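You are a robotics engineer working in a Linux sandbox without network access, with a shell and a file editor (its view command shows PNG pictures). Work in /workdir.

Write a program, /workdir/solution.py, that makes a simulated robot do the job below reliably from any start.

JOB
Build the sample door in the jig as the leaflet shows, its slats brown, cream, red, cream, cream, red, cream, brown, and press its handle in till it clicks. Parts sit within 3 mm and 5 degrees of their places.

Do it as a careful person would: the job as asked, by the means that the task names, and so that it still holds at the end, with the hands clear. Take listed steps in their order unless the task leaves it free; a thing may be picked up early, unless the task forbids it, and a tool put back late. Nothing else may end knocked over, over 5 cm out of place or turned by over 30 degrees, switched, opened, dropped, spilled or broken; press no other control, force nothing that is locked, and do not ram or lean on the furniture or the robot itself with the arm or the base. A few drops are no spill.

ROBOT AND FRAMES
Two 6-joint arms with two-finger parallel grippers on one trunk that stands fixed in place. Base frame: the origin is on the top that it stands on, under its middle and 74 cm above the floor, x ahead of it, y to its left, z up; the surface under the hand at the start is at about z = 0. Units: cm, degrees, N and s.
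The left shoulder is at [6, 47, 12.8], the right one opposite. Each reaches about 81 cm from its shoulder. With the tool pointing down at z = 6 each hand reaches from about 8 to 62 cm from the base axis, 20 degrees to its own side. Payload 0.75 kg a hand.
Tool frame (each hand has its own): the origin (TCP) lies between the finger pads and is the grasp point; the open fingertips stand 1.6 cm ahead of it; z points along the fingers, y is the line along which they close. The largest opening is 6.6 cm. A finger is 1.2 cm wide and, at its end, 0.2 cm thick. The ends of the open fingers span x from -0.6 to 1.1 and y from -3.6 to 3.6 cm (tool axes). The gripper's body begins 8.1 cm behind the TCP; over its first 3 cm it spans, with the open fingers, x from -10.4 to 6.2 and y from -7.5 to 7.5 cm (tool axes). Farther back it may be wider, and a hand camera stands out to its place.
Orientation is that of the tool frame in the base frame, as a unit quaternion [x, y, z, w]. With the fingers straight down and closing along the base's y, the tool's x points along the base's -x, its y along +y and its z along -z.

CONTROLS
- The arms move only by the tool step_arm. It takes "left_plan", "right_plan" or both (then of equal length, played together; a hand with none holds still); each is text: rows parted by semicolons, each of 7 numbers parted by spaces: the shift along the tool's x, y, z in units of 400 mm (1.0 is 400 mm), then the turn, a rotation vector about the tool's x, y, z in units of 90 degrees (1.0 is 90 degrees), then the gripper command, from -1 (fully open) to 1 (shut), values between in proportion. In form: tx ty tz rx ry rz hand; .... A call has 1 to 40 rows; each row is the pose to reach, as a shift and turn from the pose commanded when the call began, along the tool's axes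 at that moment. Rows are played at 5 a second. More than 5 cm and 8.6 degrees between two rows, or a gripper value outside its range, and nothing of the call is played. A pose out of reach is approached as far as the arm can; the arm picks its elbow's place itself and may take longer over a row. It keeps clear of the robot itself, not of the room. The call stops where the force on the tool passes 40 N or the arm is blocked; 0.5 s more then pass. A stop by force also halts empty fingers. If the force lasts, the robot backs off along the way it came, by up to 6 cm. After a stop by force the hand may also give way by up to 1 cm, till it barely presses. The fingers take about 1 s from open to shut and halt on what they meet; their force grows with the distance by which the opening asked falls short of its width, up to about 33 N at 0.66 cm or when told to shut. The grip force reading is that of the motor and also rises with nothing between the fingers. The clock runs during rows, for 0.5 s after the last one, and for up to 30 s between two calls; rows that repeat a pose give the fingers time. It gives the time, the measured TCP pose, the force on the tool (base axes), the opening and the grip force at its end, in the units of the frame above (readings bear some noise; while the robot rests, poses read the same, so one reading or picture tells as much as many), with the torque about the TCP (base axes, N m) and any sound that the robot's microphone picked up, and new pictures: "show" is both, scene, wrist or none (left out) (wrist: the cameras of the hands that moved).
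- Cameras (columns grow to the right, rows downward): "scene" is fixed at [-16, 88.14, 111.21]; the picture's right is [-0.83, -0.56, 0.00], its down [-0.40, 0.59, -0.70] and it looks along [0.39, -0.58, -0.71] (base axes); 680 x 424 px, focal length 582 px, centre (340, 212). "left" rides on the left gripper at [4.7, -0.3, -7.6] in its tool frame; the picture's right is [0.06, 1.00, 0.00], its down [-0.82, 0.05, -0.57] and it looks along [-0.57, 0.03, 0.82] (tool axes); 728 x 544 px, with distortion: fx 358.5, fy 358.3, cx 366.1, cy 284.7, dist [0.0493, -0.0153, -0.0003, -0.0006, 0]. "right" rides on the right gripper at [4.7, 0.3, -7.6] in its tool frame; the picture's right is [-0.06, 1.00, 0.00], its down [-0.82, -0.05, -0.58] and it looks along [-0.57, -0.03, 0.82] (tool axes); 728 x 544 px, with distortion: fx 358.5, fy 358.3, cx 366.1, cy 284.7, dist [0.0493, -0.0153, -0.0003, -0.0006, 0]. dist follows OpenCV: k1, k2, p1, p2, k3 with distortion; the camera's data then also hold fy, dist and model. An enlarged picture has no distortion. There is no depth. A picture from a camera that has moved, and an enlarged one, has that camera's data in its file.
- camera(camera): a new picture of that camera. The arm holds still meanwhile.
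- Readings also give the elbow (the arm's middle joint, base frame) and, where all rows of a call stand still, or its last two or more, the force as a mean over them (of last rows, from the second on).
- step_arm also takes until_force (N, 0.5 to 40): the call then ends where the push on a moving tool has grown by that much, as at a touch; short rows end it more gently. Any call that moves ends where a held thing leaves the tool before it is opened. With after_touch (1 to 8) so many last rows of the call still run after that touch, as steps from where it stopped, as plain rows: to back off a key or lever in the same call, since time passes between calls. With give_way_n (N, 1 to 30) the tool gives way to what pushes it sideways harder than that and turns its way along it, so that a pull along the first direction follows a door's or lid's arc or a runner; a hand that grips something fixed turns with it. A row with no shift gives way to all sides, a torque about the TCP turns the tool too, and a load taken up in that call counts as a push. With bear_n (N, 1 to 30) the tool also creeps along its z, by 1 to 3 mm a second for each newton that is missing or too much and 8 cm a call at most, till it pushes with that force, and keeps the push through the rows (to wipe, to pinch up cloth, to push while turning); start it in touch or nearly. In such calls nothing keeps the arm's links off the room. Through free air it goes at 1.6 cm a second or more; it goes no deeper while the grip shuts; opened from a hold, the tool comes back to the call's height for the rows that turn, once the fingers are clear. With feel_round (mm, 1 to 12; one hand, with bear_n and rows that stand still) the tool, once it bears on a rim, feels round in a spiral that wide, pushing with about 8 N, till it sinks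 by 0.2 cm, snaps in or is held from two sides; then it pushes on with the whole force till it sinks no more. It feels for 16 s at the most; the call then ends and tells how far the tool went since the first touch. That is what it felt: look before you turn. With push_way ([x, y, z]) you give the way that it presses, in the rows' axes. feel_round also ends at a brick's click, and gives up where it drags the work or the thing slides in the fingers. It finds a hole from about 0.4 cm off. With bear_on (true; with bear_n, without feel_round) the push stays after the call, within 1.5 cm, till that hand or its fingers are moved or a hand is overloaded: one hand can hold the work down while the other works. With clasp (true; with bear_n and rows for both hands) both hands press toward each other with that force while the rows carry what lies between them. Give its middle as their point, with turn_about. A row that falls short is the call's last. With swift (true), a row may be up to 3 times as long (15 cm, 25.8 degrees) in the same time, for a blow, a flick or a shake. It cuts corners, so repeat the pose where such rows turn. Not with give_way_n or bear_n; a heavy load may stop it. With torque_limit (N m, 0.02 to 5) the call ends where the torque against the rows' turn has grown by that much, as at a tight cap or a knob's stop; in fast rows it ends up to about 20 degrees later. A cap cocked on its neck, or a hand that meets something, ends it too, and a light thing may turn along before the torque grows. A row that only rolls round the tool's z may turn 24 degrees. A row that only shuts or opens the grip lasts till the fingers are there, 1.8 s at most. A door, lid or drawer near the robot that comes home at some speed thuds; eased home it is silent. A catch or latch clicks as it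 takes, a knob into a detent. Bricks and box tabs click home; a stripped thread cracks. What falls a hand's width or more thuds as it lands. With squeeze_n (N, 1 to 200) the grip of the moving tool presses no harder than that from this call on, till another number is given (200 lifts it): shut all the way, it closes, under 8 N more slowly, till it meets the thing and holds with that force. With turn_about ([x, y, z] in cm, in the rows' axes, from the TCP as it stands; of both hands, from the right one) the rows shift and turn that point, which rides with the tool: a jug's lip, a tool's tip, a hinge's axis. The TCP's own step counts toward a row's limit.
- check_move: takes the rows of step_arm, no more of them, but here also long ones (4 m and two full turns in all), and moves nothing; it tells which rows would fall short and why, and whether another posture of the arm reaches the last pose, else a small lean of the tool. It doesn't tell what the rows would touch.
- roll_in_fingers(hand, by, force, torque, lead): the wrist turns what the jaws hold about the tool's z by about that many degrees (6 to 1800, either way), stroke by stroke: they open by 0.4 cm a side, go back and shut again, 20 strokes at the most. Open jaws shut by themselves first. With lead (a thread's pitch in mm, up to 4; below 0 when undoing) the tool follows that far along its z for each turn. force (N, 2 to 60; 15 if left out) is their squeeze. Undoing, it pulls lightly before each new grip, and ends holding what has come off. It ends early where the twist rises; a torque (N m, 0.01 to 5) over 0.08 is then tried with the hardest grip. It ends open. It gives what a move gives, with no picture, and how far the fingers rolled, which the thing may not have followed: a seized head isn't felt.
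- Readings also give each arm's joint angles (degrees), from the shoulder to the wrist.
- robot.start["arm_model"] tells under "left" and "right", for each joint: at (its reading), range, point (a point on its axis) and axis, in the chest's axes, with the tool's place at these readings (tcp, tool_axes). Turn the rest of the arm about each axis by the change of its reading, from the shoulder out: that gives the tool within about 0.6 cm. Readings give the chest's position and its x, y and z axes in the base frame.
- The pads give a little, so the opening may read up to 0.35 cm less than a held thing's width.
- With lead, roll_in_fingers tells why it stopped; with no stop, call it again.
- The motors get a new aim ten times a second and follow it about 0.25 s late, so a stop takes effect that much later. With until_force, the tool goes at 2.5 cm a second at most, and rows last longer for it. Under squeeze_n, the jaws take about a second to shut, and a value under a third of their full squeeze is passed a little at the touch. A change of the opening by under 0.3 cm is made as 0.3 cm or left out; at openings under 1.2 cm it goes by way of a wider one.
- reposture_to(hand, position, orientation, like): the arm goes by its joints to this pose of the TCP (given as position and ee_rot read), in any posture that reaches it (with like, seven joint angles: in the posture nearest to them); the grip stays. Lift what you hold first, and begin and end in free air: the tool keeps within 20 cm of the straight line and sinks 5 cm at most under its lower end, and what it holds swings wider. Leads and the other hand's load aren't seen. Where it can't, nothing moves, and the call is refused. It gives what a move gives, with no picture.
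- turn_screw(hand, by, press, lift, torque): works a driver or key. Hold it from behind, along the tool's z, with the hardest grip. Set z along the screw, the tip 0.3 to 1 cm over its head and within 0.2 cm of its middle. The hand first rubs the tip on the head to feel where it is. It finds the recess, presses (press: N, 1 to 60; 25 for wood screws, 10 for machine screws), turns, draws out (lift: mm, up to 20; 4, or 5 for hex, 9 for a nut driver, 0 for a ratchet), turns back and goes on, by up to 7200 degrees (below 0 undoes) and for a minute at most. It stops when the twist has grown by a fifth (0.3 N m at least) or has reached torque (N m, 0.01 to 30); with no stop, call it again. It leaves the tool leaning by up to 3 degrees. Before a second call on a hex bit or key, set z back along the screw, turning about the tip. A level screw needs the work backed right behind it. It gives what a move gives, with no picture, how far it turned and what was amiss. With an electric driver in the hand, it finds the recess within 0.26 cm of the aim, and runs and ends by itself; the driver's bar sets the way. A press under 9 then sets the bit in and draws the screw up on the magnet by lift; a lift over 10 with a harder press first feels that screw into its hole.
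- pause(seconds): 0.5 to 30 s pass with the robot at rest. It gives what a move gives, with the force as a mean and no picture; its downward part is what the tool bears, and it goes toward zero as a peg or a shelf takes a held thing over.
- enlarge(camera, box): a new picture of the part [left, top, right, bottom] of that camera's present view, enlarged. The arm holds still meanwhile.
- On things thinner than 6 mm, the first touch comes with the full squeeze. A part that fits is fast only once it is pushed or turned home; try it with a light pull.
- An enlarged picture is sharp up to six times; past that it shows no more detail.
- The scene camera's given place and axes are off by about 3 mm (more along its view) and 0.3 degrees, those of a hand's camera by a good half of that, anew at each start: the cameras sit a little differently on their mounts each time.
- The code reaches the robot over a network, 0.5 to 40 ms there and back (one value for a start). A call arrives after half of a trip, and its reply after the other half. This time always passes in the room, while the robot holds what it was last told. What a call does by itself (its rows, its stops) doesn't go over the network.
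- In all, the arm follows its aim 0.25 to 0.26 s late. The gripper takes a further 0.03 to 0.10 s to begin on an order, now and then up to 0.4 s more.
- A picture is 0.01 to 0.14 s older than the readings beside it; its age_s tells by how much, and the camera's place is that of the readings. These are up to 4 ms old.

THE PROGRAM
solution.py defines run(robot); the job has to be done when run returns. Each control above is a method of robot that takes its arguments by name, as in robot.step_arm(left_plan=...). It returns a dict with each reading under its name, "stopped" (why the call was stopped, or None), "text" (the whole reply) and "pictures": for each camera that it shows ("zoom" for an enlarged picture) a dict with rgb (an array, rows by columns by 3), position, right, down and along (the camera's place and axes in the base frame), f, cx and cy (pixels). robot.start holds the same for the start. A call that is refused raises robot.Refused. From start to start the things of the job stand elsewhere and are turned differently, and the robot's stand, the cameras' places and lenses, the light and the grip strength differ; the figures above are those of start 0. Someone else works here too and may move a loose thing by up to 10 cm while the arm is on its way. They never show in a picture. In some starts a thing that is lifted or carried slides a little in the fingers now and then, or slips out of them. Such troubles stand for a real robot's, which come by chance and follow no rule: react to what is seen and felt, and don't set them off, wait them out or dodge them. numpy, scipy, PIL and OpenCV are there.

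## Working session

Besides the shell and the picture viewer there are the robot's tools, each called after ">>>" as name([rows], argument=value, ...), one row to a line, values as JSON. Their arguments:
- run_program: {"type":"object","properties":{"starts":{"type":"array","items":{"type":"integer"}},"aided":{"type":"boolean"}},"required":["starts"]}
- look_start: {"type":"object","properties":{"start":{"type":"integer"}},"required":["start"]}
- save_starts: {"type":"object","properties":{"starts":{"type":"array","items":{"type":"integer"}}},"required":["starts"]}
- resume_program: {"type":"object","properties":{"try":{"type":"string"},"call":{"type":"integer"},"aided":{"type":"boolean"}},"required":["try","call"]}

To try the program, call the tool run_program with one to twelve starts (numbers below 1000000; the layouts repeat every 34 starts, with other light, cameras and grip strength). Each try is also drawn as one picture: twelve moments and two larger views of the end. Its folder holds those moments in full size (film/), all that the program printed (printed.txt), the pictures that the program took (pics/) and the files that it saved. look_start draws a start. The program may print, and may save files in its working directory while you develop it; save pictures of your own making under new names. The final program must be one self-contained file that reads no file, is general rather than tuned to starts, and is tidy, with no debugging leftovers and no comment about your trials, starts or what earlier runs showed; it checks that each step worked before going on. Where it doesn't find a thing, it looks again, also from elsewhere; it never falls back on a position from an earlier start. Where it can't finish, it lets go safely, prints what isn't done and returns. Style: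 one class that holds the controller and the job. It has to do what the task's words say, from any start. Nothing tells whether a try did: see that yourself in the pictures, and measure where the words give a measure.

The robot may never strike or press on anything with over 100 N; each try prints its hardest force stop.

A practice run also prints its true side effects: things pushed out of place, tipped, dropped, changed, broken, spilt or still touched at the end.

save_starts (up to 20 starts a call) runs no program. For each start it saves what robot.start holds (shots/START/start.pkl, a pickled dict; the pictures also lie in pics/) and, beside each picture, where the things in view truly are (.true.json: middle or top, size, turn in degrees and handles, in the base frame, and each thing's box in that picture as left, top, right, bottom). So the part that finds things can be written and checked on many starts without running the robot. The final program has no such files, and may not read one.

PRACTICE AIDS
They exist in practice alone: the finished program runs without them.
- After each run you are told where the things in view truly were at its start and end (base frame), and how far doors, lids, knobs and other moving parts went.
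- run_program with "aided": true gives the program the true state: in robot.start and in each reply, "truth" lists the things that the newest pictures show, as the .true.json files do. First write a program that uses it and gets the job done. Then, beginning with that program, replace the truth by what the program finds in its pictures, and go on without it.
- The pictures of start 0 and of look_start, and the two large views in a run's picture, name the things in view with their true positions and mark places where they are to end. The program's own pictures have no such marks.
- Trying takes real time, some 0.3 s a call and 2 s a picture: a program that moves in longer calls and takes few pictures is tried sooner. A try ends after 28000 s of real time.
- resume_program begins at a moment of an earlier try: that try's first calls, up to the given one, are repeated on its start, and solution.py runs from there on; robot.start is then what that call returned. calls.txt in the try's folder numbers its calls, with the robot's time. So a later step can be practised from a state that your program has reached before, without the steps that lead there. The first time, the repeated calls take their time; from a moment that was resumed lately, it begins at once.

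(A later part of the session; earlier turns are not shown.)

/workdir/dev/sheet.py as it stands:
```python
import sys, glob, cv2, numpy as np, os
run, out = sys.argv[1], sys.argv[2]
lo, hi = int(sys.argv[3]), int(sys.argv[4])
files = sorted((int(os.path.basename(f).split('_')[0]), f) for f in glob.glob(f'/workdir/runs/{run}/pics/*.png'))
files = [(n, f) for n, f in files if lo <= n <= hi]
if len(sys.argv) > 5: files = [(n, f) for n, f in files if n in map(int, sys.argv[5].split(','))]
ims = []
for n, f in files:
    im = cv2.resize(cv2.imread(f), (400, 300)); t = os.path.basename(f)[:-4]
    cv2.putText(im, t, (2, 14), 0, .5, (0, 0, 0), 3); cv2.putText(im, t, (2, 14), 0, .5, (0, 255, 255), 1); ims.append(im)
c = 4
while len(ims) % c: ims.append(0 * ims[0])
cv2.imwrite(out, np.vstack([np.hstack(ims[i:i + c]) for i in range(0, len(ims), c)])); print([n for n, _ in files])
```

```bash
cd /workdir && sed -n 1,460p runs/068_start173/calls.txt | awk '{printf "%s:%s:%s ", $1, int($2), substr($4,1,3)} END{print ""}'; ls runs/068_start173/film; python dev/sheet.py 068_start173 /tmp/s1.png 60 130
```

```text
1:0:rep 2:3:ste 3:3:cam 4:4:rep 5:8:ste 6:8:cam 7:11:ste 8:11:cam 9:13:ste 10:13:cam 11:16:ste 12:16:cam 13:22:ste 14:22:cam 15:24:ste 16:24:cam 17:26:ste 18:26:cam 19:29:ste 20:29:cam 21:32:ste 22:32:cam 23:37:ste 24:39:ste 25:39:cam 26:44:ste 27:47:ste 28:47:cam 29:52:ste 30:55:ste 31:55:cam 32:59:ste 33:59:cam 34:62:ste 35:62:cam 36:64:ste 37:64:cam 38:67:ste 39:67:cam 40:70:ste 41:70:cam 42:72:ste 43:72:cam 44:80:ste 45:80:cam 46:85:ste 47:85:cam 48:91:ste 49:91:cam 50:94:ste 51:94:cam 52:98:ste 53:98:cam 54:103:ste 55:103:cam 56:107:ste 57:107:cam 58:112:ste 59:112:cam 60:116:ste 61:116:cam 62:121:ste 63:121:cam 64:125:ste 65:125:cam 66:132:ste 67:132:cam 68:136:ste 69:136:cam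 70:141:ste 71:141:cam 72:150:ste 73:150:cam 74:154:ste 75:154:cam 76:161:ste 77:161:cam 78:165:ste 79:165:cam 80:172:ste 81:172:enl 82:173:ste 83:173:enl 84:175:ste 85:176:ste 86:176:ste 87:178:ste 88:180:ste 89:182:ste 90:182:cam 91:187:ste 92:187:cam 93:192:ste 94:192:cam 95:199:ste 96:199:enl 97:201:ste 98:201:enl 99:202:ste 100:203:ste 101:204:ste 102:206:ste 103:208:ste 104:210:ste 105:210:cam 106:214:ste 107:214:cam 108:219:ste 109:219:cam 110:226:ste 111:226:enl 112:228:ste 113:228:enl 114:229:ste 115:230:ste 116:231:ste 117:233:ste 118:235:ste 119:238:ste 120:238:cam 121:242:ste 122:242:cam 123:247:ste 124:248:ste 125:248:cam 126:255:ste 127:255:enl 128:257:ste 129:257:enl 130:259:ste 131:259:ste 132:260:ste 133:262:ste 134:264:ste 135:266:ste 136:266:cam 137:271:ste 138:271:cam 139:275:ste 140:276:ste 141:276:cam 142:284:ste 143:284:enl 144:286:ste 145:287:ste 146:287:ste 147:287:enl 148:289:ste 149:290:ste 150:290:ste 151:292:ste 152:294:ste 153:296:ste 154:296:cam 155:301:ste 156:301:cam 157:305:ste 158:305:cam 159:313:ste 160:313:enl 161:314:ste 162:315:ste 163:316:ste 164:316:enl 165:317:ste 166:318:ste 167:319:ste 168:321:ste 169:323:ste 170:326:ste 171:326:cam 172:330:ste 173:330:cam 174:335:ste 175:336:ste 176:336:cam 177:344:ste 178:344:enl 179:346:ste 180:346:ste 181:346:enl 182:348:ste 183:349:rep 184:351:ste 185:353:ste 186:353:cam 187:358:ste 188:358:cam 189:363:ste 190:363:cam 191:370:ste 192:370:enl 193:372:ste 194:372:ste 195:373:enl 196:374:ste 197:375:rep 198:377:ste 199:380:ste 200:380:cam 201:384:ste 202:384:cam 203:389:ste 204:389:cam 205:397:ste 206:397:enl 207:399:ste 208:400:ste 209:400:enl 210:402:ste 211:403:rep 212:405:ste 213:407:ste 214:407:cam 215:412:ste 216:412:cam 217:416:ste 218:416:cam 219:423:ste 220:423:enl 221:425:ste 222:425:ste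 223:426:enl 224:428:ste 225:428:rep 226:430:ste 227:434:ste 228:434:cam 229:438:ste 230:438:cam 231:443:ste 232:444:ste 233:444:cam 234:452:ste 235:452:enl 236:454:ste 237:455:ste 238:455:enl 239:456:ste 240:457:rep 241:459:ste 242:461:ste 243:461:cam 244:466:ste 245:466:cam 246:471:ste 247:471:cam 248:480:ste 249:480:enl 250:482:ste 251:482:ste 252:482:enl 253:484:ste 254:485:rep 255:487:ste 256:490:ste 257:490:cam 258:494:ste 259:494:cam 260:499:ste 261:499:cam 262:506:ste 263:506:enl 264:508:ste 265:509:ste 266:509:enl 267:510:ste 268:511:rep 269:513:ste 270:516:ste 271:516:cam 272:520:ste 273:520:cam 274:526:ste 275:526:cam 276:533:ste 277:533:enl 278:535:ste 279:536:ste 280:536:enl 281:538:ste 282:539:rep 283:541:ste 284:544:ste 285:544:cam 286:548:ste 287:548:cam 288:553:ste 289:553:cam 290:560:ste 291:560:enl 292:562:ste 293:562:enl 294:564:ste 295:565:rep 296:567:ste 297:569:ste 298:569:cam 299:574:ste 300:574:cam 301:579:ste 302:580:ste 303:580:cam 304:587:ste 305:587:enl 306:589:ste 307:590:ste 308:590:ste 309:591:ste 310:591:enl 311:593:ste 312:594:rep 313:596:ste 314:598:ste 315:598:cam 316:603:ste 317:603:cam 318:608:ste 319:609:ste 320:609:cam 321:616:ste 322:616:enl 323:618:ste 324:619:ste 325:620:ste 326:620:enl 327:622:ste 328:622:rep 329:624:ste 330:627:ste 331:627:cam 332:631:ste 333:631:cam 334:635:ste 335:635:cam 336:642:ste 337:642:enl 338:644:ste 339:644:ste 340:645:ste 341:646:ste 342:646:enl 343:647:ste 344:648:rep 345:650:ste 346:653:ste 347:653:cam 348:657:ste 349:657:cam 350:662:ste 351:662:cam 352:670:ste 353:670:enl 354:672:ste 355:672:enl 356:673:ste 357:674:ste 358:675:ste 359:677:ste 360:677:cam 361:680:ste 362:680:cam 363:683:ste 364:684:ste 365:686:ste 366:691:ste 367:691:cam 368:699:ste 369:699:enl 370:701:ste 371:701:enl 372:702:ste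 373:703:ste 374:704:ste 375:706:ste 376:706:cam 377:708:ste 378:713:ste 379:717:ste 380:717:enl 381:717:cam 382:719:ste 383:719:enl 384:719:cam 385:723:ste 386:723:enl 387:723:cam 388:727:ste 389:728:ste 390:729:ste 391:731:ste 392:731:cam 393:742:ste 394:743:ste 395:743:cam 396:750:ste 397:750:enl 398:752:ste 399:752:ste 400:753:ste 401:753:enl 402:755:ste 403:755:ste 404:756:ste 405:758:ste 406:758:ste 407:760:ste 408:760:cam 409:763:ste 410:768:ste 411:768:enl 412:768:cam 413:770:ste 414:771:ste 415:772:ste 416:772:enl 417:772:cam 418:776:ste 419:776:enl 420:776:cam 421:779:ste 422:780:ste 423:782:ste 424:783:ste 425:783:cam 426:793:ste 427:793:enl 428:795:ste 429:795:enl 430:796:ste 431:797:ste 432:798:ste 433:799:ste 434:801:ste 435:801:cam 436:808:ste 437:808:cam 438:813:ste 439:814:cam 440:814:cam 441:815:ste 442:815:cam 443:815:cam 444:817:ste 445:818:ste 446:819:ste 447:819:ste 448:820:ste 449:822:ste 450:822:cam 451:825:ste 452:830:ste 453:833:ste 454:833:enl 455:833:cam 456:835:ste 457:836:ste 458:837:ste 459:837:ste 460:838:ste 
00_0s.png
01_60s.png
02_99s.png
03_183s.png
04_271s.png
05_428s.png
06_593s.png
07_870s.png
08_1020s.png
09_1270s.png
10_1483s.png
11_1740s.png
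[62, 64, 67, 69, 72, 74, 77, 79, 82, 84, 87, 89, 92, 94, 97, 99, 102, 104, 112, 114, 116, 119, 121, 129]
```

View /workdir/runs/068_start173/film.png

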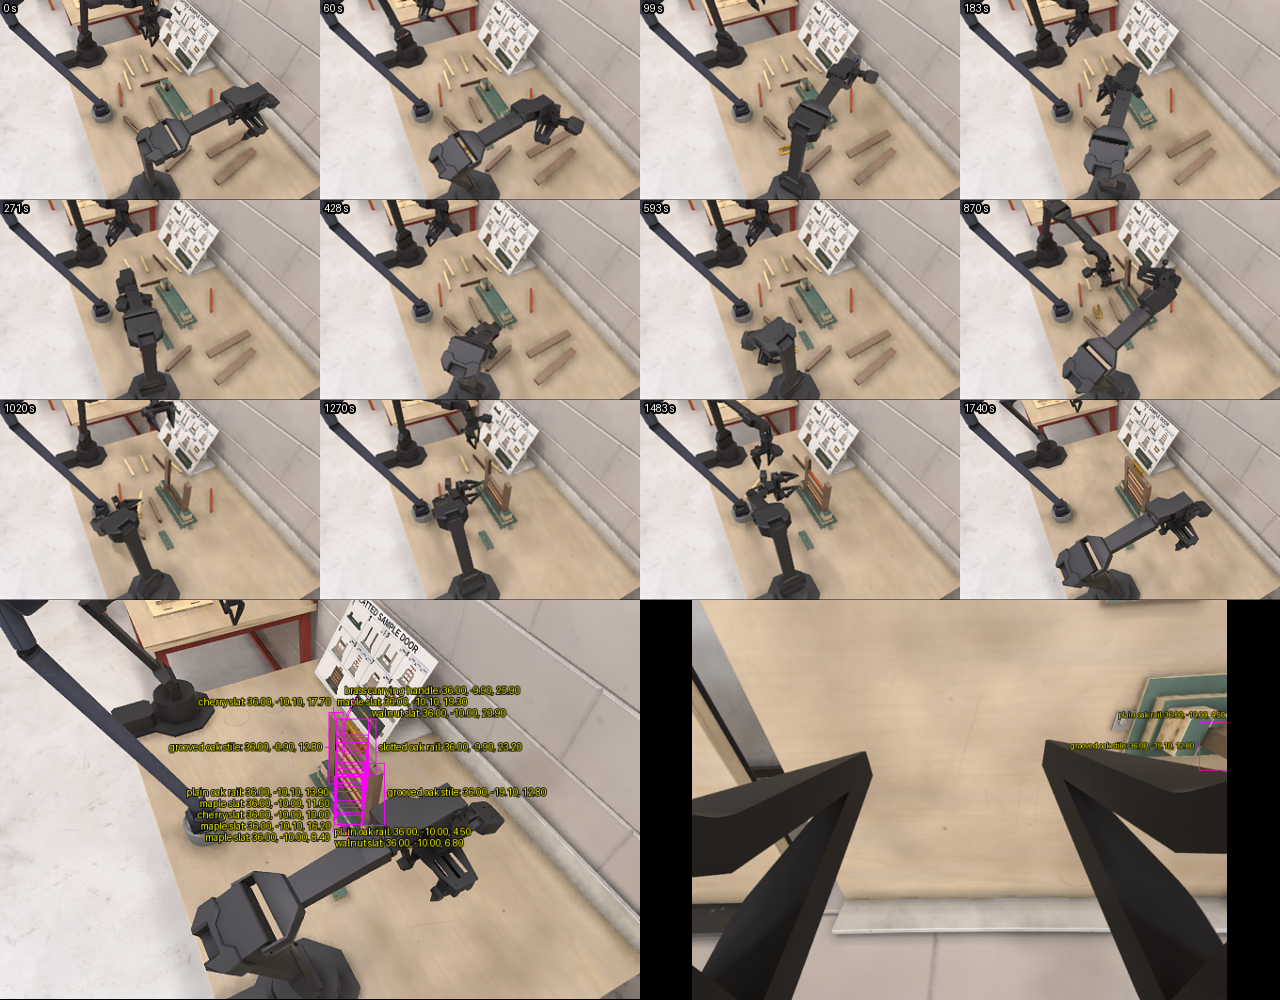

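```bash
cd /workdir && ls runs/068_start173/pics/*.png | xargs -n1 basename | awk -F_ '$1>=76 && $1<=365' | tr '\n' ' '; sed -n 1,400p src/c_control.py | sed -n 1,135p
```

```text
077_right.png 079_right.png 082_left.png 084_right.png 087_right.png 089_right.png 092_right.png 094_right.png 097_right.png 099_right.png 102_zoom.png 104_zoom.png 112_right.png 114_right.png 116_right.png 119_zoom.png 121_zoom.png 129_right.png 131_right.png 133_right.png 136_zoom.png 138_zoom.png 146_right.png 148_right.png 151_right.png 154_zoom.png 156_zoom.png 163_right.png 166_right.png 169_right.png 171_zoom.png 176_zoom.png 183_right.png 185_right.png 188_right.png 190_zoom.png 194_zoom.png 202_right.png 204_right.png 207_right.png 210_zoom.png 213_zoom.png 218_right.png 220_right.png 223_right.png 225_zoom.png 228_zoom.png 233_right.png 236_right.png 238_right.png 240_zoom.png 243_zoom.png 249_right.png 251_right.png 253_right.png 255_zoom.png 258_zoom.png 264_right.png 266_right.png 269_right.png 272_zoom.png 275_zoom.png 280_right.png 282_right.png 284_right.png 287_zoom.png 290_zoom.png 295_right.png 297_right.png 299_right.png 302_zoom.png 305_zoom.png 310_right.png 312_right.png 314_right.png 317_zoom.png 320_zoom.png 325_right.png 327_right.png 329_right.png 331_zoom.png 334_zoom.png 339_right.png 341_right.png 344_right.png 346_zoom.png 351_zoom.png 357_right.png 359_right.png 362_right.png 364_zoom.png 

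# ---------------------------------------------------------------- the controller and the job

# What may be amiss in an arm, as standard deviations: its foot, its camera's mount, and for each joint an offset,
# a give under load and a wave. The first three numbers place both arms against the jig.
ARM_DOUBT = np.r_[0.25, 0.25, 0.2, 0.2, 0.2, 0.2, 0.17, 0.17, 0.2, 0.2, 0.2, 0.2,
                  1.5, 1.5, 1.5, 3, 3, 3, 0, 0.1, 0.1, 0.7, 0.7, 0.7, [0.25] * 12]
DOUBT = np.r_[2, 2, 4, ARM_DOUBT, ARM_DOUBT]
CAMERA_DOUBT = np.array([0.12, 0.12, 0.12, 0.15, 0.15, 0.15])
JOINT_WEIGHT = np.array([1.3, 1.2, 1.0, 0.5, 0.6, 0.35])
FRICTION, SAG = np.array([0.13, 0.6, 0.42, 0.17, 0.17, 0.15]), 0.14
BENCH = np.stack(np.meshgrid(np.arange(-6, 70, 3.0), np.arange(-60, 58, 3.0), 0, indexing="ij"), -1)[:, :, 0]
PARKED = {hand: np.array([0.0, -25, 105, 0, 100, 0]) for hand in HANDS}


class Setback(Exception):
    """A step didn't work out; the job goes on from what is then seen."""


class Stuck(Exception):
    """The job can't go on."""


class DoorBuilder:
    def __init__(self, robot):
        self.robot, self.reading = robot, robot.start
        self.random = np.random.default_rng(1)
        self.errors, self.doubt = np.zeros(len(DOUBT)), np.diag(DOUBT ** 2)
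        self.arms = {}
        for hand in HANDS:
            tool, lens = self.read_pose(hand), view_of(robot.start["pictures"][hand])
            self.arms[hand] = Record(aim=tool, adrift=True, goal=self.read_joints(hand), way=np.zeros(6),
                                     trim=np.zeros(6), opening=OPEN, held=None,
                                     mount=inverse(tool) @ lens.pose, lens=lens)
        for hand, arm in self.arms.items():
            arm.lens.screens = self.screens(hand, arm.lens.pose)
            arm.wood = wood_in(arm.lens)
        self.jig, self.loose, self.built, self.confirmed, self.clicked = None, [], [], 0, False
        self.fixtures, self.unseen, self.surveyed = {}, np.ones(BENCH.shape[:2]), False
        self.disturbed, self.failed_grasps = False, []

    # ------------------------------------------------------------ where the arms truly are

    def read_pose(self, hand):
        return frame(self.reading[hand + "_position"], Rotation.from_quat(self.reading[hand + "_ee_rot"]).as_matrix().T)

    def read_joints(self, hand):
        return joints_for(shoulder_of(hand), self.read_pose(hand))

    def width(self, hand):
        return self.reading[hand + "_grip_width"]

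    def span(self, hand):
        """The opening that the fingers have or are about to get, whichever is wider."""
        return max(self.width(hand), self.arms[hand].opening)

    def arm_errors(self, hand, errors=None):
        errors = self.errors if errors is None else errors
        first = 3 + len(ARM_DOUBT) * HANDS.index(hand)
        return errors[..., first:first + len(ARM_DOUBT)].reshape(errors.shape[:-1] + (-1, 6)).swapaxes(0, -2)

    def shoulder(self, hand, errors=None):
        x, y, angle = (self.errors if errors is None else errors)[..., :3].T
        common = shift(36 + x, y, 0) @ turn("z", angle) @ shift(-36, 0, 0)
        return common @ shoulder_of(hand) @ pose_of(self.arm_errors(hand, errors)[0])

    def bend(self, hand, read, errors=None):
        """By how much the joints truly differ from their readings."""
        offset, give, sine, cosine = self.arm_errors(hand, errors)[2:]
        return offset + give * gravity_load(read) + sine * np.sin(np.radians(read)) + cosine * np.cos(np.radians(read))

    def mount(self, hand, errors=None):
        return self.arms[hand].mount @ pose_of(self.arm_errors(hand, errors)[1])

    def camera_pose(self, hand, read, errors=None):
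        joints = read + self.bend(hand, read, errors)
        return link_poses(self.shoulder(hand, errors), joints)[2] @ self.mount(hand, errors)

    def joints(self, hand):
        read = self.read_joints(hand)
        return read + self.bend(hand, read)

    def tool(self, hand):
        return link_poses(self.shoulder(hand), self.joints(hand))[2]

    def solve(self, hand, tools):
        return joints_for(self.shoulder(hand), tools)

    def take_picture(self, hand, points=None):
        """A picture from a hand; with points, enlarged to just hold them."""
        if points is None:
            picture = self.robot.camera(camera=hand)["pictures"][hand]
        else:
            lens = self.arms[hand].lens
            pixels = project(lens, points, self.tool(hand) @ self.mount(hand)).clip(0, lens.size)
            half = lens.size * np.clip((np.ptp(pixels, axis=0) / lens.size).max() / 2, 0.12, 0.5)
            middle = ((pixels.min(0) + pixels.max(0)) / 2).clip(half, lens.size - half)
            window = np.rint(np.r_[middle - half, middle + half]).astype(int).tolist()
            picture = self.robot.enlarge(camera=hand, box=window)["pictures"]["zoom"]
        view = view_of(picture)
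        view.hand, view.read = hand, joints_for(shoulder_of(hand), view.pose @ inverse(self.arms[hand].mount))
        view.pose = self.camera_pose(hand, view.read)
        view.screens, view.wood = self.screens(hand, view.pose), self.arms[hand].wood
        return view

    def screens(self, hand, camera):
        """The robot's own boxes, a little larger, as seen from a camera."""
        pad = np.array([[-1] * 3, [1] * 3])
        own, opening = self.arm_boxes(hand), self.width(hand) + (0.42 if self.arms[hand].held else 0)
        return ([(inverse(self.mount(hand)), finger_boxes(opening) + 0.06 * pad)]
                + [(inverse(camera) @ T, boxes + 0.2 * pad)
                   for T, boxes in own[:2] + self.arm_boxes(OTHER[hand]) + [(np.eye(4), FURNITURE)]])

    def camera_freedom(self, view, riders=()):
        """Puts a view where the arm's model has it, and gives the freedom that the model leaves it."""
        view.pose = self.camera_pose(view.hand, view.read)
        nudged = self.camera_pose(view.hand, view.read, self.errors + 0.01 * np.eye(len(DOUBT)))
        slope = step_of(inverse(view.pose) @ nudged).T / 0.01
        spread = slope @ self.doubt @ slope.T
        spread += np.diag(CAMERA_DOUBT ** 2 + 0.003 * np.diag(spread))
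        free = freedom([view, *riders], view.pose, np.linalg.cholesky(spread))
        free.slope = slope
        return free

    def learn(self, free):
        """Improves the arm's model by what a fit has found out about its camera."""
        spread = free.root @ free.root.T
        gain = self.doubt @ free.slope.T @ inverse(spread)
        self.errors = self.errors + gain @ free.step
        self.doubt = self.doubt - gain @ (spread - free.left) @ gain.T

    # ------------------------------------------------------------ keeping clear

    def arm_boxes(self, hand, joints=None, opening=None):
```

```bash
cd /workdir && sed -n 225,414p src/c_control.py
```

```text
        for k in list(range(len(way) - 2, 0, -1)):
            if clear(way[k - 1], way[k + 1]):
                del way[k]
        for k, share in itertools.product(range(1, len(way) - 1), (0.5, 0.3)):
            node = way[k] + share * ((way[k - 1] + way[k + 1]) / 2 - way[k])
            if clear(way[k - 1], node) and clear(node, way[k + 1]):
                way[k] = node
        return way

    # ------------------------------------------------------------ moving

    def send(self, hand, aims):
        """Plays these aims as rows, with more rows where they lie far apart. True if nothing cut it short."""
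        arm, rows = self.arms[hand], []
        for before, after in itertools.pairwise([arm.aim, *aims]):
            far, angle = apart(before, after)
            count = 1 + int(max(far / 4.8, angle / 8.2))
            rows += list(between(before, after, np.arange(1, count + 1) / count))
        while rows:
            steps = step_of(inverse(arm.aim) @ np.array(rows[:40]))
            count = np.argmax(np.r_[length(steps[:, 3:]), 180] > 150)
            numbers = np.c_[steps[:count] / ([40] * 3 + [90] * 3), np.full(count, 1 - 2 * arm.opening / OPEN)]
            plan = ";".join(" ".join(f"{number:.6f}" for number in row) for row in numbers)
            self.reading = self.robot.step_arm(**{hand + "_plan": plan})
            arm.aim, rows = rows[count - 1], rows[count:]
            self.clicked |= any(sound in str(self.reading.get("heard")) for sound in ("snap", "click"))
            if self.reading["stopped"] or "out of reach" in self.reading["text"]:
                arm.aim, arm.goal, arm.adrift = self.read_pose(hand), self.read_joints(hand), True
                return False
        return True

    def anchor(self, hand):
        """Gives the arm an aim that is known exactly, which it isn't at the start or after a stop."""
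        arm, aim = self.arms[hand], shift(0, 0, 0.5) @ self.read_pose(hand)
        try:
            self.reading = self.robot.reposture_to(hand=hand, position=aim[:3, 3].tolist(),
                                                   orientation=Rotation.from_matrix(aim[:3, :3]).as_quat().tolist(),
                                                   like=list(self.reading[hand + "_joint angles"]))
        except self.robot.Refused:
            return
        arm.aim, arm.goal, arm.adrift = aim, self.read_joints(hand), bool(self.reading["stopped"])

    def play(self, hand, joints):
        """Takes the arm through rows of true joint angles, with its aim ahead by what friction and weight take."""
        arm = self.arms[hand]
        read = joints - self.bend(hand, joints - self.bend(hand, joints))
        aims = read + arm.trim - SAG * gravity_load(read)
        for row, aim in zip(read, aims):
            arm.way, arm.goal = np.clip(arm.way + (row - arm.goal) / 0.06, -1, 1), row
            aim += FRICTION * arm.way
        return self.send(hand, link_poses(shoulder_of(hand), aims)[2])

    def glide(self, hand, tools, pace=1.5):
        """Moves the tool on straight lines through these poses, by about pace cm a row."""
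        rows, goal = [], self.arms[hand].goal
        here = link_poses(self.shoulder(hand), goal + self.bend(hand, goal))[2]
        for before, after in itertools.pairwise([here, *tools]):
            far, angle = apart(before, after)
            count = int(np.ceil(max(far, angle / 4, 0.01) / pace))
            rows += list(between(before, after, np.arange(1, count + 1) / count))
        joints = self.solve(hand, np.array(rows))
        if slack(joints).min() < -2.5:
            raise Setback(f"the {hand} arm can't follow this line")
        crowded = self.gap_to_other(hand, joints) < min(1.2, self.gap_to_other(hand) - 0.1)
        if crowded and not self.arms[OTHER[hand]].held and not self.step_aside(OTHER[hand]):
            raise Setback(f"the {OTHER[hand]} arm can't get out of the way")
        return self.play(hand, joints)

    def step_aside(self, hand):
        """Takes an arm back to its own side; False if there is no free way."""
        way = self.find_path(hand, PARKED[hand], 400)
        if way is not None:
            self.follow(hand, way)
        return way is not None

    def settle(self, hand, tool, within=0.12, tries=5):
        """Nudges the joints till the tool is at this pose or meets something; gives the distance that is left.

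        The wrist moves in jerks, so the big joints make up for it.
        """
        arm, trim = self.arms[hand], self.arms[hand].trim
        for attempt in range(tries + 1):
            now, wanted = self.tool(hand), tool.copy()
            far, angle = apart(now, tool)
            if unit(now[:3, 3] - tool[:3, 3]) @ self.reading[hand + "_force"] > 12:
                arm.trim = trim
                self.glide(hand, [now])
                break
            if attempt == tries or (far < within and angle < 0.55):
                break
            if angle < 0.45:
                wanted[:3, :3] = now[:3, :3]
            error = np.clip(self.solve(hand, wanted) - self.joints(hand), -1.5, 1.5)
            error[3:] *= abs(error[3:]) > 0.17
            way = np.where(abs(error) > 0.04, np.sign(error), arm.way)
            nudge = error * (1 if attempt < 2 else 0.75) + 0.85 * FRICTION * (way - arm.way)
            aim = joints_for(shoulder_of(hand), arm.aim) + nudge
            arm.way, arm.goal = way, self.read_joints(hand) + error
            arm.trim = np.clip(aim - arm.goal + SAG * gravity_load(arm.goal) - FRICTION * way, -1.5, 1.5)
            if not self.play(hand, (arm.goal + self.bend(hand, arm.goal))[None]):
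                return np.inf
        return far

    def grip(self, hand, opening):
        arm = self.arms[hand]
        arm.opening = min(opening, OPEN)
        self.send(hand, [arm.aim])
        for _ in range(3):
            before = self.width(hand)
            if abs(before - arm.opening) < 0.2:
                break
            self.send(hand, [arm.aim])
            if abs(self.width(hand) - before) < 0.03:
                break

    def follow(self, hand, way):
        """Goes along the corners of a way, easing into and out of each."""
        if self.arms[hand].adrift:
            self.anchor(hand)
        rows = []
        for a, b in itertools.pairwise(way):
            fine = np.linspace(a, b, 30)
            far, angle = apart(*(link_poses(np.eye(4), part)[2] for part in (fine[:-1], fine[1:])))
            effort = np.max([far / 4.2, angle / 7.6, np.full(29, abs(b - a).max() / 29 / 9)], 0) + 1e-6
            effort = np.r_[0, np.cumsum(effort)]
            strides = np.minimum(np.arange(1, np.ceil(effort[-1]) + 3), 2.5)
            strides = np.minimum(strides, strides[::-1])
            shares = np.interp(np.cumsum(strides) / strides.sum(), effort / effort[-1], np.linspace(0, 1, 30))
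            rows += list(a + np.outer(shares, b - a))
        self.arms[hand].trim = np.zeros(6)
        if not self.play(hand, np.array(rows)):
            raise Setback(f"the {hand} arm was stopped on its way ({self.reading['stopped'] or 'out of reach'})")

    def go(self, hand, goal, then=()):
        """Moves an arm to these joint angles; the other makes way for that, and for the rows that then follow."""
        other = OTHER[hand]
        crowded = self.gap_to_other(hand, np.vstack([goal, *then])) < (0.3 if self.arms[other].held else 2)
        way = None if crowded else self.find_path(hand, goal)
        if way is None and not self.arms[other].held and not self.step_aside(other) and self.step_aside(hand):
            self.step_aside(other)
        if way is None and self.gap_to_other(hand, goal) > 0.3:
            way = self.find_path(hand, goal, 500)
        if way is None:
            raise Setback(f"no free way for the {hand} arm")
        self.follow(hand, way)

    # ------------------------------------------------------------ looking

    def viewpoint(self, hand, points, toward, distance, leeway=15.0, avoid=(), glass=(), without=()):
        """Joint angles at which a hand's camera sees the points, from about this direction and distance, or None.

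        The boxes in avoid are kept clear of and looked past; those in glass and the things in without are only
        kept clear of.
        """
        count, middle = 1500, points.mean(0)
        back = unit(unit(np.array(toward, float)) + self.random.normal(0, np.radians(leeway), (count, 3)))
        far = distance * self.random.uniform(0.85, 1.3, count)
        right = unit(np.cross(back, self.random.normal(size=(count, 3))))
        cameras = shift(*(middle + back * far[:, None]).T)
        cameras[:, :3, :3] = np.stack([right, np.cross(right, back), -back], -1)
        cameras = cameras @ turn("x", -self.random.uniform(5, 28, count))
        mount = self.mount(hand)
        joints = self.solve(hand, cameras @ inverse(mount))
        cost = (np.degrees(np.arccos(np.clip(back @ unit(np.array(toward, float)), -1, 1))) / leeway
                + 3 * abs(far / distance - 1) + length((joints - self.joints(hand)) * JOINT_WEIGHT) / 60)
        lens = self.arms[hand].lens
        pixels = project(lens, points, cameras)
        fingers = solids([(inverse(mount), finger_boxes(self.span(hand)))])
        chosen = np.nonzero(slack(joints) > 3)[0]
        local = carry(inverse(cameras[chosen]), points)
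        behind_fingers = hidden(fingers, local.reshape(-1, 3), np.zeros(3)).reshape(local.shape[:2])
        seen = in_picture(lens, pixels[chosen], 15) & ~behind_fingers
        cost[chosen] += 8 * (1 - seen.mean(1))
        gaps = self.gap_meter(hand, self.room() + [*avoid, *glass], held=self.arms[hand].held)
        blockers, best = solids(self.room(without)[1:] + list(avoid)), (np.inf, None)
        for k in chosen[np.argsort(cost[chosen])][:120]:
            if cost[k] < best[0] and gaps(joints[k])[0] > 2.5:
                best = min(best, (cost[k] + 8 * hidden(blockers, points, cameras[k, :3, 3]).mean(), k))
        if best[1] is None and leeway < 45:
            return self.viewpoint(hand, points, toward, 1.05 * distance, leeway + 12, avoid, glass, without)
        return None if best[1] is None else joints[best[1]]

    def sight_jig(self, view):
        """Fits the jig in a view and learns from it where that arm truly is."""
        free = self.camera_freedom(view)
        fit_edges([view], [self.jig], self.things()[1:], [free])
        good = self.jig.shown > 50 and self.jig.found > 0.75
        if good:
            self.learn(free)
        return good
```

```bash
cd /workdir && python dev/sheet.py 068_start173 /tmp/s1.png 90 230 97,99,102,104,119,121,136,138,207,210,213,218,220,223,225,228; cat src/d_survey.py
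```

```text
[97, 99, 102, 104, 119, 121, 136, 138, 207, 210, 213, 218, 220, 223, 225, 228]

    # ------------------------------------------------------------ finding things

    def look_from(self, hand, points, toward, distance, leeway=15.0, zoom=False, without=()):
        """Takes a hand's camera to where it sees the points and gives its view, or None where it can't get there."""
        if not self.arms[hand].held:
            self.arms[hand].opening = OPEN
        joints = self.viewpoint(hand, points, toward, distance, leeway, without=without)
        if joints is None:
            return None
        try:
            self.go(hand, joints)
        except Setback:
            return None
        return self.take_picture(hand, points if zoom else None)

    def find_jig(self):
        """Looks over the bench till the jig shows, then at it from many sides to learn how the arms truly stand."""
        for attempt in range(16):
            hand = HANDS[attempt % 2]
            middle = np.array([34, 4 * SIDE[hand], 0]) + self.random.normal(0, attempt, 3) * (0.7, 1.5, 0)
            view = self.look_from(hand, middle + corners(box(9, 20, 0)), (-0.45, 0.3 * SIDE[hand], 1), 40)
            if view is None:
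                continue
            prepare_search(view, [])
            for jig in sorted(search(view, "jig", np.eye(4), self.random), key=lambda jig: -jig.rank)[:3]:
                self.jig = jig
                if jig.score > 0.4 and jig.share > 0.6 and self.sight_jig(view):
                    break
                self.jig = None
            if self.jig:
                break
        else:
            raise Setback("the jig isn't to be seen")
        self.jig.pose = self.jig.pose @ turn("z", 180 * (self.jig.pose[1, 0] < 0))
        points = carry(self.jig.pose, corners(box(12, 2, POCKET_TOP))[1::2])
        sides = [(-0.3, 0.5, 1), (-1, 0.5, 1), (0.2, 1, 1), (-0.5, 1, 0.5), (-1, 0.2, 0.5)]
        for hand in (hand, OTHER[hand]):
            good = 0
            for side in 3 * sides:
                view = self.look_from(hand, points, np.multiply(side, (1, SIDE[hand], 1)), 25, without=[self.jig])
                good += bool(view and self.sight_jig(view))
                if good == len(sides):
                    break
            if good < 3:
                raise Setback(f"the {hand} camera can't make out the jig")
        from_shoulder = inverse(self.shoulder(hand)) @ self.jig.pose
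        self.errors[:3] = 0
        self.jig.pose = self.shoulder(hand) @ from_shoulder

    def find_leaflet(self):
        """Finds the leaflet, which stands within the arms' reach, and with it the wall behind."""
        for attempt in range(8):
            hand = HANDS[attempt % 4 == 3]
            middle = np.array([self.jig.pose[0, 3] + 18, 28 * SIDE[hand] + self.random.normal(0, 3 * attempt), 6])
            view = self.look_from(hand, middle + corners(box(4, 24, 6)), (-1, 0.1 * SIDE[hand], 0.9), 48)
            if view is None:
                continue
            prepare_search(view, [self.jig])
            for leaflet in sorted(search(view, "leaflet", RESTS["leaflet"][0], self.random), key=lambda s: -s.rank)[:4]:
                standing = freedom([leaflet], shift(*leaflet.pose[:3, 3]), [0.5, 1, 0, 0, 1, 2])
                fit_edges([view], [leaflet], [], [self.camera_freedom(view), standing])
                if leaflet.score > 0.35 and leaflet.share > 0.45 and leaflet.found > 0.5 and leaflet.pose[0, 1] > 0:
                    self.fixtures["leaflet"] = leaflet
                    return

    def known(self):
        """How many parts of each kind and stuff are built in, held or known on the bench."""
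        held = [arm.held for arm in self.arms.values() if arm.held]
        return Counter((part.kind, part.stuff) for part in self.built + self.loose + held)

    def missing(self):
        return Counter(STEPS) - self.known()

    def surplus(self):
        """The loose parts of which there seem to be more than the door needs, so that some must be mistaken."""
        return [part for part in self.loose if (part.kind, part.stuff) in self.known() - Counter(STEPS)]

    def recheck(self, view, part):
        """A known part as a prepared view bears it out."""
        foot = footing(part.pose)
        return polish(view, part.kind, inverse(foot) @ part.pose, foot[None], self.random)[0]

    def support(self, part, views):
        """How well these prepared views bear a part out, each counting by how much of it they show."""
        sightings = [self.recheck(view, part) for view in views]
        return np.average([seen.score for seen in sightings], weights=[seen.share + 0.01 for seen in sightings])

    def possible(self, part):
        """Whether a part in this pose stays out of the bench and of what is fixed on it."""
        packed = solids([(np.eye(4), TABLE)] + [(thing.pose, thing.shape.boxes) for thing in self.fixed()])
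        return gap_to(packed, carry(part.pose, part.shape.spheres[:, :3]), np.zeros(1)) > 0.25

    def notice(self, view):
        """Brings what is known of the bench up to date with a view."""
        prepare_search(view, self.fixed())
        kinds = {kind for kind, _ in STEPS[len(self.built):]} | ({"stand"} - set(self.fixtures))
        sightings = [sighting for kind in sorted(kinds) for sighting in search(view, kind, RESTS[kind][0], self.random)]
        kept = []
        for sighting in sorted(sightings, key=lambda sighting: -sighting.rank):
            if sighting.score > 0.5 and sighting.share > 0.45 and covered(view, sighting, kept) < 0.3:
                kept.append(sighting)
        for part in self.loose:
            again = self.recheck(view, part)
            if again.share > 0.75 and covered(view, part, [other for other in self.loose if other is not part]) < 0.2:
                part.rank = min(part.rank, again.rank + 0.2)
        self.loose = [part for part in self.loose if part.rank > 0.75]
        for sighting in kept:
            rivals = [part for part in self.loose if overlap(view, sighting, part) > 0.4]
            if sighting.kind == "stand":
                if sighting.rank > 1:
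                    self.fixtures["stand"] = sighting
            elif sighting.rank > max([0.75] + [np.inf if part.examined else part.rank for part in rivals]):
                self.loose = [part for part in self.loose if not among(part, rivals)] + [sighting]
        near = length(BENCH - view.pose[:3, 3]) < 55
        self.unseen *= 1 - 0.85 * cv2.blur((look_up(view, BENCH)[1] & near).astype(float), (3, 3)) ** 2

    def strays(self, view):
        """Sightings of missing parts in any posture that they may have fallen into, best first."""
        prepare_search(view, self.fixed(), LEDGES)
        known = [part for part in self.loose if self.recheck(view, part).score > 0.6]
        missing, found = self.missing(), []
        for kind in sorted({kind for kind, _ in missing}):
            for rest, (rise, tilt) in itertools.product(RESTS[kind], POSTURES):
                rest = shift(0, 0, rise + SHAPES[kind].half[0] * np.sin(np.radians(tilt))) @ turn("y", tilt) @ rest
                found += [stray for stray in search(view, kind, rest, self.random, 8)
                          if (kind, stray.stuff) in missing and stray.score > 0.45 and stray.rank > 0.65
                          and covered(view, stray, known) < 0.5 and self.possible(stray)]
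        return sorted(found, key=lambda stray: -stray.rank)

    def tell_rail(self, part, views):
        """Settles by close views which kind a rail is and on which side its slot lies; True if it was mistaken."""
        if part.kind not in ("rail", "slotted rail"):
            return False
        turned = part.pose @ turn("x", 180)
        top, bottom = ([shows_slot(view, pose) for view in views] for pose in (part.pose, turned))
        if any(top) and part.kind == "rail":
            part.kind = "slotted rail"
        elif any(bottom) and not any(top):
            part.kind, part.pose = "slotted rail", turned
        elif part.kind == "slotted rail" and False in top and not any(top):
            part.kind, part.pose = "rail" if False in bottom or ("rail", "oak") in self.missing() else part.kind, turned
        else:
            return False
        part.shape, part.inspected, part.examined = SHAPES[part.kind], True, True
        return True

    def locate(self, strays, views):
        """Fits each guess at a stray part freely in all the views, also turned over; gives the best fit, or None."""
        fits, others = [], self.things()
        for stray in strays:
            free = freedom([stray], stray.pose, [1, 1, 1, 10, 7, 7])
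            fit_edges(views, [stray], others, [free, *map(self.camera_freedom, views)])
            for over in (0, 180) if stray.shape.hollow else (0,):
                pose = stray.pose @ turn("x", over)
                ratings = [outline_score(view, stray.shape, [stray.stuff], pose[None]) for view in views]
                scores, _, shares = np.hstack(ratings)
                score = scores @ shares / (shares.sum() + 0.01)
                self.trace("locate", stray.kind, stray.rank, over, stray.shown, stray.found, score, shares, pose[:3, 3], pose[2, :3])
                if stray.shown > 30 and stray.found > 0.6 and score > 0.45 and self.possible(stray):
                    fits.append(Record(merit=stray.found + 2 * score, stray=stray,
                                       poses=[pose, *(view.pose for view in views)]))
        if not fits:
            return None
        best = max(fits, key=lambda fit: fit.merit)
        stray = best.stray
        for thing, pose in zip((stray, *views), best.poses):
            thing.pose = pose
        self.tell_rail(stray, views)
        for rest in RESTS[stray.kind]:
            for level in footing(stray.pose) @ turn("z", np.array([0, 180]))[:, None] @ rest @ stray.shape.flips:
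                far, angle = apart(level, stray.pose)
                stray.pose = next(iter(level[(far < 0.4) & (angle < 4)]), stray.pose)
        return stray

    def examine(self, strays, view):
        """Makes sure of a stray part, and of how it lies, from both its sides; strays are a first view's guesses."""
        guess, views = strays[0], [Record(**vars(view))]
        points, side = carry(guess.pose, corners(guess.shape.bounds)), footing(guess.pose)[:3, 1]
        self.loose.append(guess)
        for sign in (1, -1):
            looks = (self.look_from(hand, points, sign * side + (0, 0, 1.3), 26, 12, without=[guess])
                     for hand in HANDS[::1 if guess.pose[1, 3] > 0 else -1])
            views += itertools.islice(filter(None, looks), 1)
        self.loose.pop()
        for other in views[1:]:
            prepare_search(other, self.fixed(), LEDGES)
        stray = self.locate(strays, views) if len(views) > 1 else None
        if stray is None:
            return
        rivals = [part for part in self.loose if min(overlap(other, stray, part) for other in views) > 0.5]
        if all(self.support(part, views) < self.support(stray, views) + 0.05 for part in rivals):
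            stray.rank, stray.inspected, stray.examined = 1.3, True, True
            self.loose = [part for part in self.loose if not among(part, rivals)] + [stray]

    def hunt(self, view):
        """Looks in a view for the missing parts, however they lie, and examines the two likeliest spots."""
        strays = self.strays(view)
        for _ in range(2):
            rivals = [stray for stray in strays if overlap(view, stray, strays[0]) > 0.5]
            if rivals:
                self.examine(rivals[:6], view)
            missing = self.missing()
            strays = [stray for stray in strays if not among(stray, rivals) and (stray.kind, stray.stuff) in missing]

    def search_bench(self, done, looks):
        """Looks where the bench has been seen least, till done() holds; tells whether it does."""
        for _ in range(looks):
            if done():
                break
            doubtful = [part for part in self.surplus() if not part.inspected]
            if doubtful:
                self.inspect(min(doubtful, key=lambda part: part.rank))
                continue
            open_bench = gap_to(solids(self.room(self.loose)[1:]), BENCH[:, :, None] + (0, 0, 1), np.zeros(1)) > 0.5
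            wanted = cv2.GaussianBlur(self.unseen * open_bench, (0, 0), 2.5) * open_bench
            spot = BENCH[np.unravel_index(wanted.argmax(), wanted.shape)]
            hand = HANDS[int(spot[1] + self.random.normal(0, 4) < 0)]
            hand = OTHER[hand] if self.arms[hand].held else hand
            patch = length(BENCH - spot) < 13
            toward = unit(np.array([20, 25 * SIDE[hand], 70]) - spot)
            view = self.look_from(hand, BENCH[patch & open_bench][::2], toward, 35, without=self.loose)
            self.unseen[patch] *= 0.6
            if view:
                self.sight_jig(view)
                view.pose = self.camera_pose(hand, view.read)
                if self.disturbed:
                    self.hunt(view)
                self.notice(view)
        return done()

    def inspect(self, part):
        """Looks at a part from its side, which also shows whether a groove lies there."""
        spot, points = part.pose[:3, 3], carry(part.pose, corners(part.shape.bounds))
        part.inspected, hand = True, HANDS[int(spot[1] < 0)]
        side = unit(np.cross(part.pose[:3, 0], [0, 0, 1]))
        side *= np.sign(side @ (shoulder_of(hand)[:3, 3] - spot))
        for hand, sign in itertools.product((hand, OTHER[hand]), (1, -1)):
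            view = self.look_from(hand, points, sign * side + (0, 0, 1.1), 28, 10, without=[part])
            if view is None:
                continue
            known, part.rank = list(self.loose), 0.76
            self.notice(view)
            fresh = [other for other in self.loose if not among(other, known) and length(other.pose[:3, 3] - spot) < 9]
            slant = abs(unit(view.pose[:3, 3] - spot) @ side)
            for other in fresh:
                same = (other.kind, other.stuff) == (part.kind, part.stuff)
                sideways = other.shape.hollow and abs(other.pose[2, 2]) < 0.7
                other.inspected = (same or other.share > 0.7) and (slant > 0.35 or not sideways)
            if not among(part, self.loose):
                break
        if not any(length(other.pose[:3, 3] - spot) < 9 and other.kind == part.kind for other in self.loose):
            self.forget(part, spot, 9)

    def survey(self):
        self.find_jig()
        self.find_leaflet()
        self.search_bench(lambda: not self.missing() and "stand" in self.fixtures, 24)
        self.surveyed = True
```

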